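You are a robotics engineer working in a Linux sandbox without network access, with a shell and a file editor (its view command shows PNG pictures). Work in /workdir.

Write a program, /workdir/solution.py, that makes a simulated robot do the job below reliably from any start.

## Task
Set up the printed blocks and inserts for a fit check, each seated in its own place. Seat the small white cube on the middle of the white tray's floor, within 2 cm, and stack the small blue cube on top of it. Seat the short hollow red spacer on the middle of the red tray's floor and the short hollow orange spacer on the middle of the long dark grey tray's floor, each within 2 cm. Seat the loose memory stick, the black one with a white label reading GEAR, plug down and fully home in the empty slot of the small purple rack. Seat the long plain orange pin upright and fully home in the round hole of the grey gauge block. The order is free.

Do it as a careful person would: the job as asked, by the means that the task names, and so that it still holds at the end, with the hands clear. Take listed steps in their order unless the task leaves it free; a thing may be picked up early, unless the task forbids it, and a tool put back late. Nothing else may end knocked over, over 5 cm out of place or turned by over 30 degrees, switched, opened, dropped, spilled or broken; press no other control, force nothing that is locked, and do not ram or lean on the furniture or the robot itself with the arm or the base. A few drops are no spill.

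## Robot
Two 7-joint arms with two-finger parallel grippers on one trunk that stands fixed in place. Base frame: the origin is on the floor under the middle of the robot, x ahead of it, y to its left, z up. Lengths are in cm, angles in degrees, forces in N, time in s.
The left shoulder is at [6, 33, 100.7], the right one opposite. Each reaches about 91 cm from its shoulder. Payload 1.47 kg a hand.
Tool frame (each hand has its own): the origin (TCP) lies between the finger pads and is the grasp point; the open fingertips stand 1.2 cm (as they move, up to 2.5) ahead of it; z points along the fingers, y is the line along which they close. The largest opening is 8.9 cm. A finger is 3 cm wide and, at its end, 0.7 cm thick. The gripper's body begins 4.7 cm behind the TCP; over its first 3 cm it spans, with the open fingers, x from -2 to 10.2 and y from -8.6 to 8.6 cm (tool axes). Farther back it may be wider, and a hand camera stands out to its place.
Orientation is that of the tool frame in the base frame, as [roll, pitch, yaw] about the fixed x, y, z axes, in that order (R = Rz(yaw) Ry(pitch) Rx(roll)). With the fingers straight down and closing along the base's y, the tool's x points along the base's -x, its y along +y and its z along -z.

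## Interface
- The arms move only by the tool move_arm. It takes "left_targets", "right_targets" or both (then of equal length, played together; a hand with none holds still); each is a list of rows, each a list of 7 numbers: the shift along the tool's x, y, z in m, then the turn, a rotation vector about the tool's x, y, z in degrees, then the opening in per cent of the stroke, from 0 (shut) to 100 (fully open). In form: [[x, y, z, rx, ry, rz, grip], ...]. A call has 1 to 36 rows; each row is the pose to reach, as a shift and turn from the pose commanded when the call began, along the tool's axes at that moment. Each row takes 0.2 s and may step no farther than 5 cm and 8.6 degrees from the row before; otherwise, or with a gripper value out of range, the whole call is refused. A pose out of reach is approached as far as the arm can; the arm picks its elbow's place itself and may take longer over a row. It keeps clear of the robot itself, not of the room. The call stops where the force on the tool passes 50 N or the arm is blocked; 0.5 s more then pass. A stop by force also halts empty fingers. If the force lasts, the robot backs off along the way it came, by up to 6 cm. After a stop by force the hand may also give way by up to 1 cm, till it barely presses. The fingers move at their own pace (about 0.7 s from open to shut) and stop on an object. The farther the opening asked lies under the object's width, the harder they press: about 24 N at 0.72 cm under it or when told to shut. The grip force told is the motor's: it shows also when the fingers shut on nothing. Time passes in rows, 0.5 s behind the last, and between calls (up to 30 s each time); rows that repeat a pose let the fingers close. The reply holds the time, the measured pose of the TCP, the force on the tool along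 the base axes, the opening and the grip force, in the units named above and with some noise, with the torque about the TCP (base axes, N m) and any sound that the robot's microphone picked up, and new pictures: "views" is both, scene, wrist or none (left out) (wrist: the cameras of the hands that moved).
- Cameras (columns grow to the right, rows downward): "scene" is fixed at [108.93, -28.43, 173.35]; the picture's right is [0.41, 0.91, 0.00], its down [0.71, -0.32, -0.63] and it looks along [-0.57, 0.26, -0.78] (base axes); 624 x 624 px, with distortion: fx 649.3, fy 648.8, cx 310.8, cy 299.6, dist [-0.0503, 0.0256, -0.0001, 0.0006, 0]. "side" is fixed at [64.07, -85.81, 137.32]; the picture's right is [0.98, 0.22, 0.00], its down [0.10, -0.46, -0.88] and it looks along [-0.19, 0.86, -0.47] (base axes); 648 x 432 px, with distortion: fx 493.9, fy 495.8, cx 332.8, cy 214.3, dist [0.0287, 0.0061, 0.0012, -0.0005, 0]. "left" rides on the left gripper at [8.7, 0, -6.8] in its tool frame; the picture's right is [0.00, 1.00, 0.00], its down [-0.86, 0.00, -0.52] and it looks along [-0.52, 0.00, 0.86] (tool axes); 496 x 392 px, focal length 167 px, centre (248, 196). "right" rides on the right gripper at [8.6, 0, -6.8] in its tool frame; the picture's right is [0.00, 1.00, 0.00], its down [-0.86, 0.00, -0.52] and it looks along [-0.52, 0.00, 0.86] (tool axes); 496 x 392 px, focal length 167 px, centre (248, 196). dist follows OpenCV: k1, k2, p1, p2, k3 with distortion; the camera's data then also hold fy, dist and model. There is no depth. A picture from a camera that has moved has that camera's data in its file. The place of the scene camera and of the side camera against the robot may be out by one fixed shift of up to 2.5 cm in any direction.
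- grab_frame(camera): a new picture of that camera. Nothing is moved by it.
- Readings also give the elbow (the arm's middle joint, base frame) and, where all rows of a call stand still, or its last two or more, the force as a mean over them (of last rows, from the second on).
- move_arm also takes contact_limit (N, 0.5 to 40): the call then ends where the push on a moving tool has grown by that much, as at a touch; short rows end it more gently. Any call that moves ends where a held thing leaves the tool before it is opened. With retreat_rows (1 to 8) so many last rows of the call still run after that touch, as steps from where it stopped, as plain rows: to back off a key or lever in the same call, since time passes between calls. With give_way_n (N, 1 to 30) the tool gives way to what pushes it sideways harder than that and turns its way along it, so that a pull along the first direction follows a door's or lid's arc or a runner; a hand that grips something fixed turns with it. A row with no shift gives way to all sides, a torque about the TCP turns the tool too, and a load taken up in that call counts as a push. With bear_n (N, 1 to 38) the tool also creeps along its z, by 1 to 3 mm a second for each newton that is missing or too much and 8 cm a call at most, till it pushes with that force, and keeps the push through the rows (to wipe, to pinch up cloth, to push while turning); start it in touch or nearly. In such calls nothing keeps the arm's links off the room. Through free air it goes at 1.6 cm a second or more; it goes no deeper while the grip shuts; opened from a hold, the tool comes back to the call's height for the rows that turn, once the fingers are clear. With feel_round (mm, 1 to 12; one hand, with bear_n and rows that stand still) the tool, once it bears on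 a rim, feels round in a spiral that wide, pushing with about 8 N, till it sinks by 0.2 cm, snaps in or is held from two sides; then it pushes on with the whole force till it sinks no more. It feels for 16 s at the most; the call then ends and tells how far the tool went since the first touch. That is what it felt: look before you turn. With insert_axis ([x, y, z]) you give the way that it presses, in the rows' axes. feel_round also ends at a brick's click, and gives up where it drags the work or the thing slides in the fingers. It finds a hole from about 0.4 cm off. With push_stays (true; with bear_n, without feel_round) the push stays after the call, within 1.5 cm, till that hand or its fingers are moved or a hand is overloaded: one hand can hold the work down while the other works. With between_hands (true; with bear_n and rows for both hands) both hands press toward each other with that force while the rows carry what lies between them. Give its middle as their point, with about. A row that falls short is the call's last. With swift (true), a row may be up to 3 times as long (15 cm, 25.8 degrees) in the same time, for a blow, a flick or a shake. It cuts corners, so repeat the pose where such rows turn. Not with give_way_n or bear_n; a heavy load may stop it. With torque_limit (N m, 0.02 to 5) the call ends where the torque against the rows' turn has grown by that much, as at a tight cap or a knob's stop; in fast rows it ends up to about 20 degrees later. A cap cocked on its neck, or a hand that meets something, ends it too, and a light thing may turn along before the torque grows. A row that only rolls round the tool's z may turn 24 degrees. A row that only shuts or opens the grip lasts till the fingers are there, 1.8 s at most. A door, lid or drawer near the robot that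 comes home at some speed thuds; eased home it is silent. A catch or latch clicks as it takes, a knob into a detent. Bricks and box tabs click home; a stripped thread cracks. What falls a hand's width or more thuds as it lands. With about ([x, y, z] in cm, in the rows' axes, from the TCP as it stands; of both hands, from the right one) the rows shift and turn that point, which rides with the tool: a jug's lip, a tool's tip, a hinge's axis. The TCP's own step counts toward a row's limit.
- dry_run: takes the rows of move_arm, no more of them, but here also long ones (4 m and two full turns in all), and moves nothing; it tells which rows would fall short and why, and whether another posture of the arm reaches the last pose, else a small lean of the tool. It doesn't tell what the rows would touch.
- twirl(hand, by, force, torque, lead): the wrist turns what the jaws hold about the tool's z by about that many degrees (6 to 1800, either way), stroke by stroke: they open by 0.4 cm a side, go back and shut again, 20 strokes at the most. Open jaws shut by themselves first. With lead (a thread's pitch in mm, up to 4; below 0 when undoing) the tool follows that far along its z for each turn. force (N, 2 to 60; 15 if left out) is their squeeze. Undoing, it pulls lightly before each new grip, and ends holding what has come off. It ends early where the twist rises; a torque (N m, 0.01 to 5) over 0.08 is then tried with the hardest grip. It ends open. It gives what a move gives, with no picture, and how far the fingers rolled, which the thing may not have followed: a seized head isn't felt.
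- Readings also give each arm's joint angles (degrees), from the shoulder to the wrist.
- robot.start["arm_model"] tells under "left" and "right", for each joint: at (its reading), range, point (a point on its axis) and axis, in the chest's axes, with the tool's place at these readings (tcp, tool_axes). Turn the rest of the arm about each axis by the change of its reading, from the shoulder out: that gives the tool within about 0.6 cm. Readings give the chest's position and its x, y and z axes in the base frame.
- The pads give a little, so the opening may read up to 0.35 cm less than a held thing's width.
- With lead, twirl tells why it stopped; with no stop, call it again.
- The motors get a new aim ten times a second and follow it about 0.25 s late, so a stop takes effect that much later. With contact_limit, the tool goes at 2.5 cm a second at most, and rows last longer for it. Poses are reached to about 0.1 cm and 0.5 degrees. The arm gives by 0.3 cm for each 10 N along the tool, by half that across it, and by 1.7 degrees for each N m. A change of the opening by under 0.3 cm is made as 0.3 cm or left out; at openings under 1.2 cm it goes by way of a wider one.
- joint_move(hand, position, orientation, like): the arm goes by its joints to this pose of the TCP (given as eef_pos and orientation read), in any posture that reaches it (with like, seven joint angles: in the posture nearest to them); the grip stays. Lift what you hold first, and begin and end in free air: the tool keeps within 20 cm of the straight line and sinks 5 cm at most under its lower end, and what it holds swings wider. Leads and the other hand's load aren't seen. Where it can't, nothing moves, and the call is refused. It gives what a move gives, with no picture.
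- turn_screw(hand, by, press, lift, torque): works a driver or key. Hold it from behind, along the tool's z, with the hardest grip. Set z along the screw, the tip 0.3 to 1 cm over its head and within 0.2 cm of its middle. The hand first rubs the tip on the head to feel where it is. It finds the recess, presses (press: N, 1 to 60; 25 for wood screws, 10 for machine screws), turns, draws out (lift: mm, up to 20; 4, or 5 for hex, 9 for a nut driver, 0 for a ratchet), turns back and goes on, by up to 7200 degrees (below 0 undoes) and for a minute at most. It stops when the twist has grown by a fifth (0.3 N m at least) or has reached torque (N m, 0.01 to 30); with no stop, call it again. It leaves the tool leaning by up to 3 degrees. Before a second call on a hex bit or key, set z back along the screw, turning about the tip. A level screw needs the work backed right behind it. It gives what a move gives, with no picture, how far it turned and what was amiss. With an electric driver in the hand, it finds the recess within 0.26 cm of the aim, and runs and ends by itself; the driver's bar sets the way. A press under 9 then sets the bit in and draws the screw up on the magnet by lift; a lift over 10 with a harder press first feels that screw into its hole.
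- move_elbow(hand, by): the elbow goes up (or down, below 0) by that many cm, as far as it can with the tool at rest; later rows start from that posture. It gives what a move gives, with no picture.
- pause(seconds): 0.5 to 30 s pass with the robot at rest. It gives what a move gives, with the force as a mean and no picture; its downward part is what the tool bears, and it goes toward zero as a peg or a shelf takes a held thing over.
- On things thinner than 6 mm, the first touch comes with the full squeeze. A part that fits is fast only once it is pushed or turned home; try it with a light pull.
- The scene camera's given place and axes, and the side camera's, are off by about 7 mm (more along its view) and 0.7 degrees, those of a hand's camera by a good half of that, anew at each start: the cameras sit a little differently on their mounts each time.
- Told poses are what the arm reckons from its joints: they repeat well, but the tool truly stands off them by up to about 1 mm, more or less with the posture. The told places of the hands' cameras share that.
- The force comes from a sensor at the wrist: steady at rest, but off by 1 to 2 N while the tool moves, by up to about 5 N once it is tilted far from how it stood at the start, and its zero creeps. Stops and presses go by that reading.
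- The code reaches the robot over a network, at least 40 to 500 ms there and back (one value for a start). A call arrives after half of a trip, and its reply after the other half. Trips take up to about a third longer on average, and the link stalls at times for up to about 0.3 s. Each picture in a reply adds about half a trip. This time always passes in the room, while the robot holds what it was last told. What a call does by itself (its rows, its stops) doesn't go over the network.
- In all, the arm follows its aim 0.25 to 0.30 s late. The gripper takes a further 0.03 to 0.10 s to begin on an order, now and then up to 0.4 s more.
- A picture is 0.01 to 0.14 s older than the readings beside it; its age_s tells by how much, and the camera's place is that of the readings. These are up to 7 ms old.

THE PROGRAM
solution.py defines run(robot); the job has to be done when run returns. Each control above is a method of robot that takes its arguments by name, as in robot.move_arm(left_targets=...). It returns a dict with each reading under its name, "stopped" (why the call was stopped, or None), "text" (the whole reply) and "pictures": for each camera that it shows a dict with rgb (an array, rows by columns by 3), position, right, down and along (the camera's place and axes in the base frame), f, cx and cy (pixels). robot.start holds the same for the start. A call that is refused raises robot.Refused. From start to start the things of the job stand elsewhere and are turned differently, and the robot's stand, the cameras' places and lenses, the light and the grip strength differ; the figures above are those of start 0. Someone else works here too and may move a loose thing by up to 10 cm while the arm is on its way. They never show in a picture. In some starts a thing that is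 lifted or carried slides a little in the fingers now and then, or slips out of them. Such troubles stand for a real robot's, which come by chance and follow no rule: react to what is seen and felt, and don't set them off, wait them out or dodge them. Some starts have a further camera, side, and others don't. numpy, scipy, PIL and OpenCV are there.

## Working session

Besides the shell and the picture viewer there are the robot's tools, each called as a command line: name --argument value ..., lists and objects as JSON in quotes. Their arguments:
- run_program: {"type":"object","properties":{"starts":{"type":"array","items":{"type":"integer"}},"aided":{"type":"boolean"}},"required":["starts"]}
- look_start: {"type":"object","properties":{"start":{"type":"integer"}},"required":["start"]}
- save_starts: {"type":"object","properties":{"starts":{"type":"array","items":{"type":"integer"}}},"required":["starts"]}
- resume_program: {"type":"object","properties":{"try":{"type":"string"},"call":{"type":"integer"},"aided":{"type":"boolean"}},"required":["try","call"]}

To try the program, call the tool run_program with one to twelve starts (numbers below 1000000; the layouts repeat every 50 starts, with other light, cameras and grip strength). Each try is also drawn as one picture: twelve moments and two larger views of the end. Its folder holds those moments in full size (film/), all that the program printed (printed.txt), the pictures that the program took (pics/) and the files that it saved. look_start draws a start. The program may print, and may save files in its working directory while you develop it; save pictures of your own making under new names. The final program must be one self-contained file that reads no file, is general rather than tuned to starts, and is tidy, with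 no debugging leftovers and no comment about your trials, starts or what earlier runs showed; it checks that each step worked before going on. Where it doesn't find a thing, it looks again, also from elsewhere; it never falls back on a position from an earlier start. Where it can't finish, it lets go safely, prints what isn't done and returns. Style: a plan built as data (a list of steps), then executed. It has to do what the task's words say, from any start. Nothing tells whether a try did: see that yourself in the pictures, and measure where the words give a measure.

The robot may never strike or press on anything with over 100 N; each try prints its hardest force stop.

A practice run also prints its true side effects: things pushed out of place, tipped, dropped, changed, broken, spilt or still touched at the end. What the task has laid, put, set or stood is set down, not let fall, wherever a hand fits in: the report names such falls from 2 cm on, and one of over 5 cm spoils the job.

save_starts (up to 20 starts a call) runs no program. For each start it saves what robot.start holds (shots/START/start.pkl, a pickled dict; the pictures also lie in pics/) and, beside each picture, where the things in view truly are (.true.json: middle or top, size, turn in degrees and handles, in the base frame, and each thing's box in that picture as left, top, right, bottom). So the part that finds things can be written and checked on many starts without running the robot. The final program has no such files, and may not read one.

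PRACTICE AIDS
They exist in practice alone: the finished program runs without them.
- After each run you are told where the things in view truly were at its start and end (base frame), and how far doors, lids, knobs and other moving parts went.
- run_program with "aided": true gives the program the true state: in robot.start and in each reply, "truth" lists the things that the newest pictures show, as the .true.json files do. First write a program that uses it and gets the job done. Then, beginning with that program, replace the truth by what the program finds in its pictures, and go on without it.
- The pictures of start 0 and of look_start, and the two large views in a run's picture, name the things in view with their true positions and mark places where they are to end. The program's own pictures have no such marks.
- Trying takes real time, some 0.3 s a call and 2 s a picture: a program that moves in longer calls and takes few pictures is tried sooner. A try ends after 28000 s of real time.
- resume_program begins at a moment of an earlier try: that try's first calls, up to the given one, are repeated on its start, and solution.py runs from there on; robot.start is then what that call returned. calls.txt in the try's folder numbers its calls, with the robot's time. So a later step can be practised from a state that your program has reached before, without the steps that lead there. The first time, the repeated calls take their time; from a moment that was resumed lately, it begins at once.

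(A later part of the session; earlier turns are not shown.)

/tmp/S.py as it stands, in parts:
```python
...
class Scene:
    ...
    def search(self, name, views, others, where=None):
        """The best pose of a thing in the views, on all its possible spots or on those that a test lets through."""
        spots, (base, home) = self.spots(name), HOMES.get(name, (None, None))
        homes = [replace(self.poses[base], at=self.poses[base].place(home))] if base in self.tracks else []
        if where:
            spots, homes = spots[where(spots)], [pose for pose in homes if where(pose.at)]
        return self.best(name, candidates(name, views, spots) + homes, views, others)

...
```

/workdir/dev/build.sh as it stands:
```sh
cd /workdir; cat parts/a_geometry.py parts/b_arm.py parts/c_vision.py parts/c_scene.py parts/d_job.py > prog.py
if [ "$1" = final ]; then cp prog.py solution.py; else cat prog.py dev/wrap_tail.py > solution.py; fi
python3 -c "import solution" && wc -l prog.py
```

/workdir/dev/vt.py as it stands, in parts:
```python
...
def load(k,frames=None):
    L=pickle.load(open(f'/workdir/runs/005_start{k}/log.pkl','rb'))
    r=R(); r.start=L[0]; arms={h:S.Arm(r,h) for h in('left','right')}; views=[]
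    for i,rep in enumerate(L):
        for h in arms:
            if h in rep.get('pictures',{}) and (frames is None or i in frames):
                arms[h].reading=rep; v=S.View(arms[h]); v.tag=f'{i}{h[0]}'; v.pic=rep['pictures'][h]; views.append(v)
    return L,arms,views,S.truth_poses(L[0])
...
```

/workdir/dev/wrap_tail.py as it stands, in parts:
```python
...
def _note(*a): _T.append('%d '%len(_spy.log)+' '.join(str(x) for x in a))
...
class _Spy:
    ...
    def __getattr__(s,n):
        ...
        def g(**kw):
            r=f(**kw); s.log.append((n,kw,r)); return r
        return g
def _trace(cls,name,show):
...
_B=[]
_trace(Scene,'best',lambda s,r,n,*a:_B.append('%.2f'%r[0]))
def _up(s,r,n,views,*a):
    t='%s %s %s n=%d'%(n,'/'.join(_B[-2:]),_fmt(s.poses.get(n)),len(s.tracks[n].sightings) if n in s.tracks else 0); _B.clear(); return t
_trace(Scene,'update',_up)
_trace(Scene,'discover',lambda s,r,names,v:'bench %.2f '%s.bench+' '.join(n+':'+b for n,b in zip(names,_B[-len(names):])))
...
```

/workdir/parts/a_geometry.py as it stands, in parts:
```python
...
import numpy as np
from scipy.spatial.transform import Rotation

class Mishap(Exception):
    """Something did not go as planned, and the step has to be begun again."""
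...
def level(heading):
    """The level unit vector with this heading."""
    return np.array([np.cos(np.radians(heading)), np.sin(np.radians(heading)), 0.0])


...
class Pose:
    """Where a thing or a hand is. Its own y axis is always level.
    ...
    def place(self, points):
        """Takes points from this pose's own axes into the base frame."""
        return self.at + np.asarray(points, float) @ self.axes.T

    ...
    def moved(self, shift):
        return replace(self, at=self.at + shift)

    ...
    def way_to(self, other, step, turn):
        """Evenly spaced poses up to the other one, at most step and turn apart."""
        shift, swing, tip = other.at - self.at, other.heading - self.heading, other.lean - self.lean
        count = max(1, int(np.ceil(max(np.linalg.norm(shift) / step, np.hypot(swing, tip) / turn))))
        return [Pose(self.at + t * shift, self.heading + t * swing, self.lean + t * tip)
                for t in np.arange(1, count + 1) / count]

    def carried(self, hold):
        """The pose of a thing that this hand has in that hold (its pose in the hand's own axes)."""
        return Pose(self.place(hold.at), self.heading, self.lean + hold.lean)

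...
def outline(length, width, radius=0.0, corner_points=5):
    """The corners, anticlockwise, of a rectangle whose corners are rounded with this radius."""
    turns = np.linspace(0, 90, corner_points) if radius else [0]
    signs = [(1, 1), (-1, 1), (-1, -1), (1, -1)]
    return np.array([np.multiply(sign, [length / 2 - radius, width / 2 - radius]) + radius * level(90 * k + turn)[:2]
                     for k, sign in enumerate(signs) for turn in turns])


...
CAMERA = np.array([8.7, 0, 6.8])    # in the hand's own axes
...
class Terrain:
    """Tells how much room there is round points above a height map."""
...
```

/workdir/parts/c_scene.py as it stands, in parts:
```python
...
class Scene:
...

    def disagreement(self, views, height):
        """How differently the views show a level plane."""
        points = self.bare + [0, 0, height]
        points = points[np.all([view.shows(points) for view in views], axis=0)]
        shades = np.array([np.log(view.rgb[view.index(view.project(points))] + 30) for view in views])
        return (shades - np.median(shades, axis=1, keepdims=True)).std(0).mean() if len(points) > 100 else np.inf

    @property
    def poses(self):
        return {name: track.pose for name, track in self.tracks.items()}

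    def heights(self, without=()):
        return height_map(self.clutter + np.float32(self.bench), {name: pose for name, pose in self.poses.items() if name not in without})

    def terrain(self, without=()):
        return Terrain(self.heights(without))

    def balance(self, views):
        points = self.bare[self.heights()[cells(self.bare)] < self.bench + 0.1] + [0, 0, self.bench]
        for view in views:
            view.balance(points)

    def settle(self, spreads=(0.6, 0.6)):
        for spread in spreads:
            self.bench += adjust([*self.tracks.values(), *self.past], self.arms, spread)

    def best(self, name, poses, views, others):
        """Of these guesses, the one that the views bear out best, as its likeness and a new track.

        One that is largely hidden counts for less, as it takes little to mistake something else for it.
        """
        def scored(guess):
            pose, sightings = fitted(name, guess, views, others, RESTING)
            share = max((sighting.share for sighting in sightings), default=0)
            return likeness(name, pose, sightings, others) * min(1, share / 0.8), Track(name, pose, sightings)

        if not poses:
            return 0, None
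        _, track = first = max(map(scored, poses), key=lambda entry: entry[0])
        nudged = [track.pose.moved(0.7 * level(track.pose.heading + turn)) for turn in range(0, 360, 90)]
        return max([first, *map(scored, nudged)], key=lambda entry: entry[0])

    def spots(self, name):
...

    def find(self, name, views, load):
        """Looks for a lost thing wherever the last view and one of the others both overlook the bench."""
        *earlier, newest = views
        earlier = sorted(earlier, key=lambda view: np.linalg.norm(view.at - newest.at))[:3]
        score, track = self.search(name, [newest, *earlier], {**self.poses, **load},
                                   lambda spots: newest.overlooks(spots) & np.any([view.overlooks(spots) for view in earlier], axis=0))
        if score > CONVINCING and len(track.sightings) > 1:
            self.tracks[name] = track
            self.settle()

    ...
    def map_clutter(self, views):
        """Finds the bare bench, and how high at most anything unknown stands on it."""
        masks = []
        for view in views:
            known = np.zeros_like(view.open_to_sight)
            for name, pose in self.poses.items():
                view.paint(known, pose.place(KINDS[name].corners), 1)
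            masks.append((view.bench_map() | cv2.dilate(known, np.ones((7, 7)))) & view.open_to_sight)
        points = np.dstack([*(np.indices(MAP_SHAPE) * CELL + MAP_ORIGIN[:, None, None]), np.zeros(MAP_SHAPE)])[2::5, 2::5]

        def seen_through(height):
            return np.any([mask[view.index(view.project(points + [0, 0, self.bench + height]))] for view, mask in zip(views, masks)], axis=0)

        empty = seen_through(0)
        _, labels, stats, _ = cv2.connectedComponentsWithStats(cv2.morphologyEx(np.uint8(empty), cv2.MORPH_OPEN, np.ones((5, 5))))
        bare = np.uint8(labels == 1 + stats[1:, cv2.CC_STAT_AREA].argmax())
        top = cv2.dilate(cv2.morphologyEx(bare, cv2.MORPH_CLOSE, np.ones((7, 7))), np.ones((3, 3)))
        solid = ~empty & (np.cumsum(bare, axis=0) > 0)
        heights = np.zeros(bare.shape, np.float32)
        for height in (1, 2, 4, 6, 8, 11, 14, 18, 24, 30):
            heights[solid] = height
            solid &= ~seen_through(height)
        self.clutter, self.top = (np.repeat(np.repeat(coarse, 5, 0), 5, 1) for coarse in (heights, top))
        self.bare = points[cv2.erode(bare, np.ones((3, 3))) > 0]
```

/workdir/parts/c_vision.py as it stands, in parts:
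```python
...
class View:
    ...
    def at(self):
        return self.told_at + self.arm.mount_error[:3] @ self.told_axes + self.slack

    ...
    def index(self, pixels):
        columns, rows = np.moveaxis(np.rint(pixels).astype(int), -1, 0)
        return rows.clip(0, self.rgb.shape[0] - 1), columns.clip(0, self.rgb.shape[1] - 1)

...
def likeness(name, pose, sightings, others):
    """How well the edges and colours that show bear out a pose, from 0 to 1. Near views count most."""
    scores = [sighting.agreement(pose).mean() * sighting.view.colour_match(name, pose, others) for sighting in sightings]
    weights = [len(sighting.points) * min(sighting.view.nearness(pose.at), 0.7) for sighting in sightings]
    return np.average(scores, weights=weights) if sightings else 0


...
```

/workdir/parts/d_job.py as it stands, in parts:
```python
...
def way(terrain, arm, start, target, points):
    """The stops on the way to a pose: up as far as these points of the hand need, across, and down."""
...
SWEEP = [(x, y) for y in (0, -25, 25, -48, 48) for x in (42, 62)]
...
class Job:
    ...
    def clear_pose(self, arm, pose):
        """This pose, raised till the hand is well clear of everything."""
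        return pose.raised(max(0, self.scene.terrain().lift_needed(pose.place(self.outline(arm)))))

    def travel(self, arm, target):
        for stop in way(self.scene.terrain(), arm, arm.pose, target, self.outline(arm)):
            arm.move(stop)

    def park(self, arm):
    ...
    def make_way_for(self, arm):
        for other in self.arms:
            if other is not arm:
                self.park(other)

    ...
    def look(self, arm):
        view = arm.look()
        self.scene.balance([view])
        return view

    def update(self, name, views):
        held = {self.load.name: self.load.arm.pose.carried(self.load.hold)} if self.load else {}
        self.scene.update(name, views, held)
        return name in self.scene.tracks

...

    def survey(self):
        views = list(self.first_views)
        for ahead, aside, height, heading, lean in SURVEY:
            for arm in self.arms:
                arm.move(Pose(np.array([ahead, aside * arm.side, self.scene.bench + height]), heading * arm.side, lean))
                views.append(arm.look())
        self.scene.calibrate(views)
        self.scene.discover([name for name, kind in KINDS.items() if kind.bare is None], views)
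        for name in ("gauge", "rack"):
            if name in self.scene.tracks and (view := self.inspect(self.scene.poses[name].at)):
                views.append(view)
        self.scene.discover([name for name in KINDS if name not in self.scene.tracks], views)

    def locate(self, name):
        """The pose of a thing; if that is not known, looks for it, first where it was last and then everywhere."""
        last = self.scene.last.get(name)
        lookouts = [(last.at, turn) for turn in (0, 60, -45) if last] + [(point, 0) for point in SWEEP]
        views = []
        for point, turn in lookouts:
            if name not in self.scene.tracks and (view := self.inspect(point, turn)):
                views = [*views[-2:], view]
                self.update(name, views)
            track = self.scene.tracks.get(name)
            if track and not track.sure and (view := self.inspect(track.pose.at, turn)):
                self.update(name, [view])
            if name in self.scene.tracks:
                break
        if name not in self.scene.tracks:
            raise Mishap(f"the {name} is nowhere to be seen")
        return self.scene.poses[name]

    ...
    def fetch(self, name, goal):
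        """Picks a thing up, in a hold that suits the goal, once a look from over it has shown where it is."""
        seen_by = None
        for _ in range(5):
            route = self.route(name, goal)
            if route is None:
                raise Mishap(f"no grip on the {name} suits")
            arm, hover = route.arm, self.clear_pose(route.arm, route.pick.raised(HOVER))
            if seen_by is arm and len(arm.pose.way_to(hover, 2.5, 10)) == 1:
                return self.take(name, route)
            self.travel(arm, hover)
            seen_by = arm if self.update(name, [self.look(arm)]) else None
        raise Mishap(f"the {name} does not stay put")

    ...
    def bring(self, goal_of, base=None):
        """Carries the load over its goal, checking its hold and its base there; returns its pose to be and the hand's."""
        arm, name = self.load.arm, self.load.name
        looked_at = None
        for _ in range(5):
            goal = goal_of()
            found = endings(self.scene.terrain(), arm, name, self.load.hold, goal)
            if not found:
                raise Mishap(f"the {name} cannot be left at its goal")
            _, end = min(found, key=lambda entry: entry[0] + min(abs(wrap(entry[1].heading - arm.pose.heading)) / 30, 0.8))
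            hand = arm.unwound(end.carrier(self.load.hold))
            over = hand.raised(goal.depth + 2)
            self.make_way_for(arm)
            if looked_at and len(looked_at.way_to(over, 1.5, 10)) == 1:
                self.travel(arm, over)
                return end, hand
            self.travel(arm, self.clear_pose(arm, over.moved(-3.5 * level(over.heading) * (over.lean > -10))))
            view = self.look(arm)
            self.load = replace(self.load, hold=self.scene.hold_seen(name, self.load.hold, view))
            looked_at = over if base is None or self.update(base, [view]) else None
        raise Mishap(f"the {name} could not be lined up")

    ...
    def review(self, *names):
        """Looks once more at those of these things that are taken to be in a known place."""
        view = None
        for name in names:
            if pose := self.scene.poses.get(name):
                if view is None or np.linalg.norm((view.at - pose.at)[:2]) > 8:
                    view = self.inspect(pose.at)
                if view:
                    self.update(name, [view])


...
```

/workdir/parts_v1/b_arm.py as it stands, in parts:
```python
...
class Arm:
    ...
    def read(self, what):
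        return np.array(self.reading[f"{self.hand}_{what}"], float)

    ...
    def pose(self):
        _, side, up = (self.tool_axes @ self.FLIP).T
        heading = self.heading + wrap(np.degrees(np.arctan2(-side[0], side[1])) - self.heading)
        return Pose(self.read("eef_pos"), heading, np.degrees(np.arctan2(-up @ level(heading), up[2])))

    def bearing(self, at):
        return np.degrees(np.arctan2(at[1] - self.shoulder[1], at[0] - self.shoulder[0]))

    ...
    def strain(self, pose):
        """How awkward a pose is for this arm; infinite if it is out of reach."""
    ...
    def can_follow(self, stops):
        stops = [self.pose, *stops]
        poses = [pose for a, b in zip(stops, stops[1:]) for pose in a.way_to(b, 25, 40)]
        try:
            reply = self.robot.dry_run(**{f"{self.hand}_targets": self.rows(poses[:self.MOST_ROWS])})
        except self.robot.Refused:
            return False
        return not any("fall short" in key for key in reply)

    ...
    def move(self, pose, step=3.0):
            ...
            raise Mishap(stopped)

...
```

View /workdir/g.png

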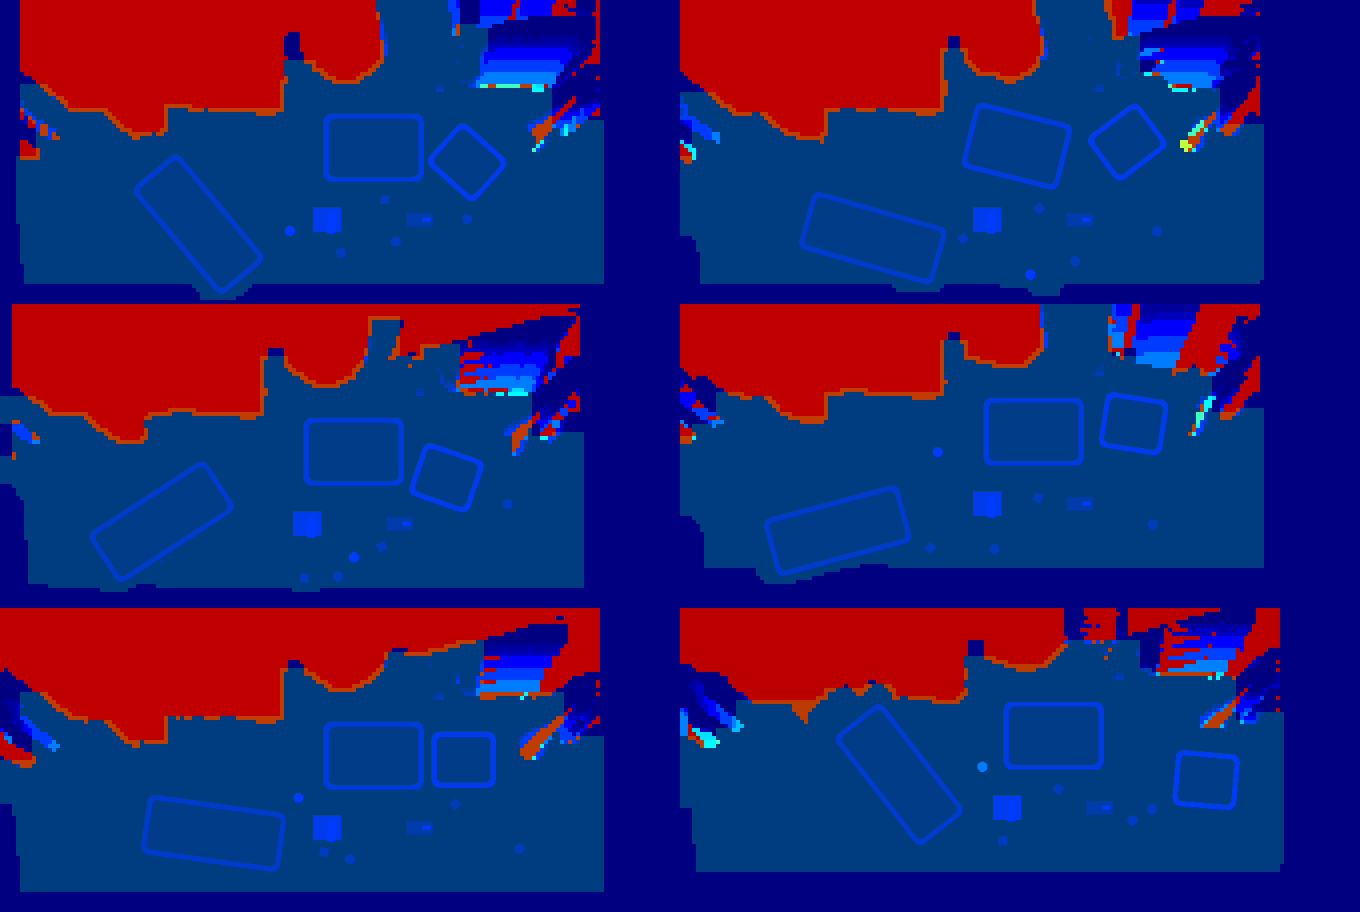

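```bash
cd /workdir; python3 - <<'EOF'
p='parts/c_scene.py'; s=open(p).read()
s=s.replace('''        self.clutter, self.top = (''','''        count, blobs = cv2.connectedComponents(np.uint8(heights > 0))
        heights = np.float32(ndimage.maximum(heights, blobs, range(count)))[blobs]
        self.clutter, self.top = (''')
open(p,'w').write(s)
p='parts/a_geometry.py'; s=open(p).read()
s=s.replace("from scipy.spatial","from scipy import ndimage\nfrom scipy.spatial")
open(p,'w').write(s)
p='parts/b_arm.py'; s=open(p).read()
s=s.replace("        poses = [pose for a, b in zip(stops, stops[1:]) for pose in a.way_to(b, 25, 40)]\n","        poses = [pose for a, b in zip(stops, stops[1:]) for pose in a.way_to(b, 25, 40)] or stops\n")
open(p,'w').write(s)
p='parts/d_job.py'; s=open(p).read()
a=s.index("    def update(self, name, views):"); b=s.index("    def survey(self):")
s=s[:a]+'''    @property
    def in_hand(self):
        return {self.load.name: self.load.arm.pose.carried(self.load.hold)} if self.load else {}

    def check(self, name, view):
        self.scene.check(name, view, self.in_hand)
        return name in self.scene.tracks

    def inspect(self, point, aside=0):
        """Takes a close view of a point on the bench, with whichever hand suits; None if neither gets there."""
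        options = []
        for arm in self.arms:
            heading = arm.bearing(point)
            over = np.array([*point[:2], self.scene.bench + 23]) + aside * level(heading + 90)
            for lean, back in ((30, 3), (10, -3), (40, 10), (45, 20)):
                eye = Pose(over - back * level(heading), heading, lean)
                hand = self.clear_pose(arm, eye.moved(-eye.axes @ CAMERA))
                cost = arm.strain(hand) + abs(back - 3) / 5 + (hand.place(CAMERA)[2] - eye.at[2]) / 3
                options.append((cost + np.linalg.norm(hand.at - arm.pose.at) / 40, arm, hand))
        for cost, arm, hand in sorted(options, key=lambda option: option[0]):
            if cost < np.inf:
                self.make_way_for(arm)
                if arm.can_follow(way(self.scene.terrain(), arm, arm.pose, hand, self.outline(arm))):
                    self.travel(arm, hand)
                    return self.look(arm)
        return None

'''+s[b:]
a=s.index("        lookouts = [(last.at"); b=s.index("        if name not in self.scene.tracks:\n            raise Mishap(f\"the {name} is nowhere")
s=s[:a]+'''        lookouts = [(last.at, aside) for aside in (-7, 7, 0) if last] + [(point, 0) for point in SWEEP]
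        views = []
        for point, aside in lookouts:
            if name not in self.scene.tracks and (view := self.inspect(point, aside)):
                if views:
                    self.scene.find(name, view, views, self.in_hand)
                views.append(view)
'''+s[b:]
s=s.replace("self.update(name, [self.look(arm)])","self.check(name, self.look(arm))").replace("self.update(base, [view])","self.check(base, view)").replace("self.update(name, [view])","self.check(name, view)")
s=s.replace("view = self.inspect(pose.at)","view = self.inspect(pose.at, aside=6)").replace("np.linalg.norm((view.at - pose.at)[:2]) > 8","np.linalg.norm((view.at - pose.at)[:2]) > 12")
s=s.replace("            arm.move(stop)\n","            arm.move(stop, step=1.5 if self.load and self.load.arm is arm else 3.0)\n")
open(p,'w').write(s)
p='parts/c_scene.py'; s=open(p).read()
s=s.replace("def find(self, name, views, load):","def find(self, name, newest, earlier, load):").replace("        *earlier, newest = views\n","").replace("wherever the last view and one of the others both","wherever a new view and an earlier one both")
s=s.replace('''    def terrain(self, without=()):
        return Terrain(self.heights(without))
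''','''    def terrain(self, without=()):
        return Terrain(self.heights(without))
''')
open(p,'w').write(s)
p='dev/wrap_tail.py'; s=open(p).read()
s=s.replace("_trace(Scene,'update',_up)","_trace(Scene,'check',_up); _trace(Scene,'find',_up)")
s=s.replace("_trace(Scene,'best',","_lk=likeness\ndef likeness(*a):\n    r=_lk(*a)\n    import sys\n    if sys._getframe(1).f_code.co_name=='check': _B.append('%.2f'%r)\n    return r\n_trace(Scene,'best',")
s=s.replace("            r=f(**kw); s.log.append((n,kw,r)); return r","            try: r=f(**kw)\n            except s.Refused as e: s.log.append((n,kw,Exception(str(e)))); _note('REFUSED',n,e); raise\n            s.log.append((n,kw,r)); return r")
open(p,'w').write(s)
EOF
bash dev/build.sh; cat dev/timeline.py; for k in 50 52 54; do python3 dev/timeline.py runs/009_start$k | grep -v "stopped in row.*force on the tool"; done
```

```text
1478 prog.py
import sys,pickle,numpy as np
from scipy.spatial.transform import Rotation as Ro
np.set_printoptions(precision=1,suppress=True)
def things(r):
    T=r.get('truth',[]); by=lambda n:[t for t in T if t['name']==n and 'centre' in t]; o={}
    for names,key in ((('W','B'),'printed test cube'),(('R','O'),'printed spacer'),(('stick','knob'),'memory stick'),(('pin',),'printed test pin'),(('gauge',),'bore gauge'),(('rack',),'stick rack')):
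        if len(by(key))==len(names): o.update(zip(names,by(key)))
    return o
for d in sys.argv[1:]:
    L=pickle.load(open(d+'/log.pkl','rb')); print('==',d); last={}; hold={}; minel=999
    for i,(n,kw,r) in enumerate(L):
        if 'left_eef_pos' in r: rd=r; minel=min(minel,r['left_elbow'][2],r['right_elbow'][2])
        h=next((h for h in('left','right') if h+'_targets' in kw),None)
        st=r.get('stopped')
        if n=='dry_run':
            for k,v in r.items():
                if 'short' in k: print(i,'dry',k[:5],str(v)[:130])
            continue
        if st and 'touch' not in st and 'contact' not in st: print(i,h,'t',r['time'],st[:70],np.array(r[h+'_eef_pos']),{k:v for k,v in r.items() if 'sound' in k})
        for k,t in things(r).items():
            c=np.array(t['centre']); hh=[h for h in('left','right') if np.linalg.norm(c-rd[h+'_eef_pos'])<5.5 and rd[h+'_grasp_force']>8 and rd[h+'_grip_width']>1]
            if hh and k in('W','B','R','O','stick','pin'):
                R=Ro.from_euler('xyz',rd[hh[0]+'_orientation'],degrees=True).as_matrix(); loc=(c-rd[hh[0]+'_eef_pos'])@R
                if k in hold and np.linalg.norm(hold[k]-loc)>0.22: print(i,'  slide',k,hold[k],loc,'tilt',t['tilt'],n,list(kw))
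                if k not in hold or np.linalg.norm(hold[k]-loc)>0.22: hold[k]=loc
            else:
                hold.pop(k,None)
                if k in last and np.linalg.norm(last[k]-c)>0.45: print(i,'  moved',k,last[k],'->',c,'yaw',t['yaw'],'tilt',t['tilt'],'hand',h,np.array(rd[(h or 'left')+'_eef_pos']))
            last[k]=c
    print('lowest elbow',minel)
== runs/009_start50
156   moved R [ 50.1 -31.9  91. ] -> [ 41.2 -36.3  91. ] yaw 136.0 tilt 0 hand right [ 49.4 -32.   93.3]
lowest elbow 114.3
== runs/009_start52
62   moved R [ 54.9 -42.   91. ] -> [ 56.1 -48.6  91. ] yaw 143.0 tilt 0 hand right [ 54.3 -42.   93.2]
113 dry left  row 10, 11 (row 10: joint 7 at its end (1 is at the shoulder); short by 0.2 cm and 19.0 degrees; another posture of the arm reache
114 dry left  row 10, 11 (row 10: joint 7 at its end (1 is at the shoulder); short by 0.2 cm and 20.0 degrees; another posture of the arm reache
115 dry left  row 10, 11 (row 10: joint 7 at its end (1 is at the shoulder); short by 0.2 cm and 17.0 degrees; another posture of the arm reache
142 dry right row 5 (row 5: the arm is stretched; short by 4.9 cm and 0.0 degrees; no clear posture reaches the last pose from here; it does wit
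156 dry right row 1 (row 1: the arm is stretched; short by 1.8 cm and 0.0 degrees; another posture of the arm reaches the last pose)
157 dry right row 1 (row 1: the arm is stretched; short by 1.8 cm and 0.0 degrees; another posture of the arm reaches the last pose)
158 dry right row 1, 4 (row 1: the arm is stretched; short by 1.4 cm and 0.0 degrees; no clear posture reaches the last pose from here; it does 
159 dry right row 1 (row 1: the arm is stretched; short by 1.8 cm and 0.0 degrees; another posture of the arm reaches the last pose)
160 dry right row 1 (row 1: the arm is stretched; short by 1.8 cm and 0.0 degrees; another posture of the arm reaches the last pose)
161 dry right row 1 (row 1: the arm is stretched; short by 1.8 cm and 0.0 degrees; another posture of the arm reaches the last pose)
162 dry right row 1, 4 (row 1: the arm is stretched; short by 1.4 cm and 0.0 degrees; no clear posture reaches the last pose from here; it does 
163 dry right row 1 (row 1: the arm is stretched; short by 1.8 cm and 0.0 degrees; another posture of the arm reaches the last pose)
170 dry right row 2 (row 2: the arm is stretched; short by 3.4 cm and 4.0 degrees; another posture of the arm reaches the last pose)
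171 dry right row 4, 5 (row 4: the arm is stretched; short by 9.1 cm and 0.0 degrees; no clear posture reaches the last pose from here; it does 
lowest elbow 119.39
== runs/009_start54
42   moved B [ 55.9 -28.9  91. ] -> [ 48.  -31.3  91. ] yaw 117.0 tilt 0 hand right [ 55.3 -29.2  93.2]
lowest elbow 118.19
```

```bash
cd /workdir; cat > dev/judge.py <<'EOF'
"""judge.py runs... : mishaps and oddities per run"""
import sys,re
for d in sys.argv[1:]:
    T=open(d+'/trace.txt').read().splitlines()
    odd=[l[:120] for l in T if re.search('MISHAP|REFUSED|Traceback|Error|none|relay|blocker|hold_seen| find |None n=0',l)]
    print('==',d,T[-1],'taps',sum(' lower ' in l for l in T)); print('\n'.join('   '+l for l in odd[:14]),'...%d more'%(len(odd)-14) if len(odd)>14 else '') if odd else 0
EOF
```

```text
(no output)
```

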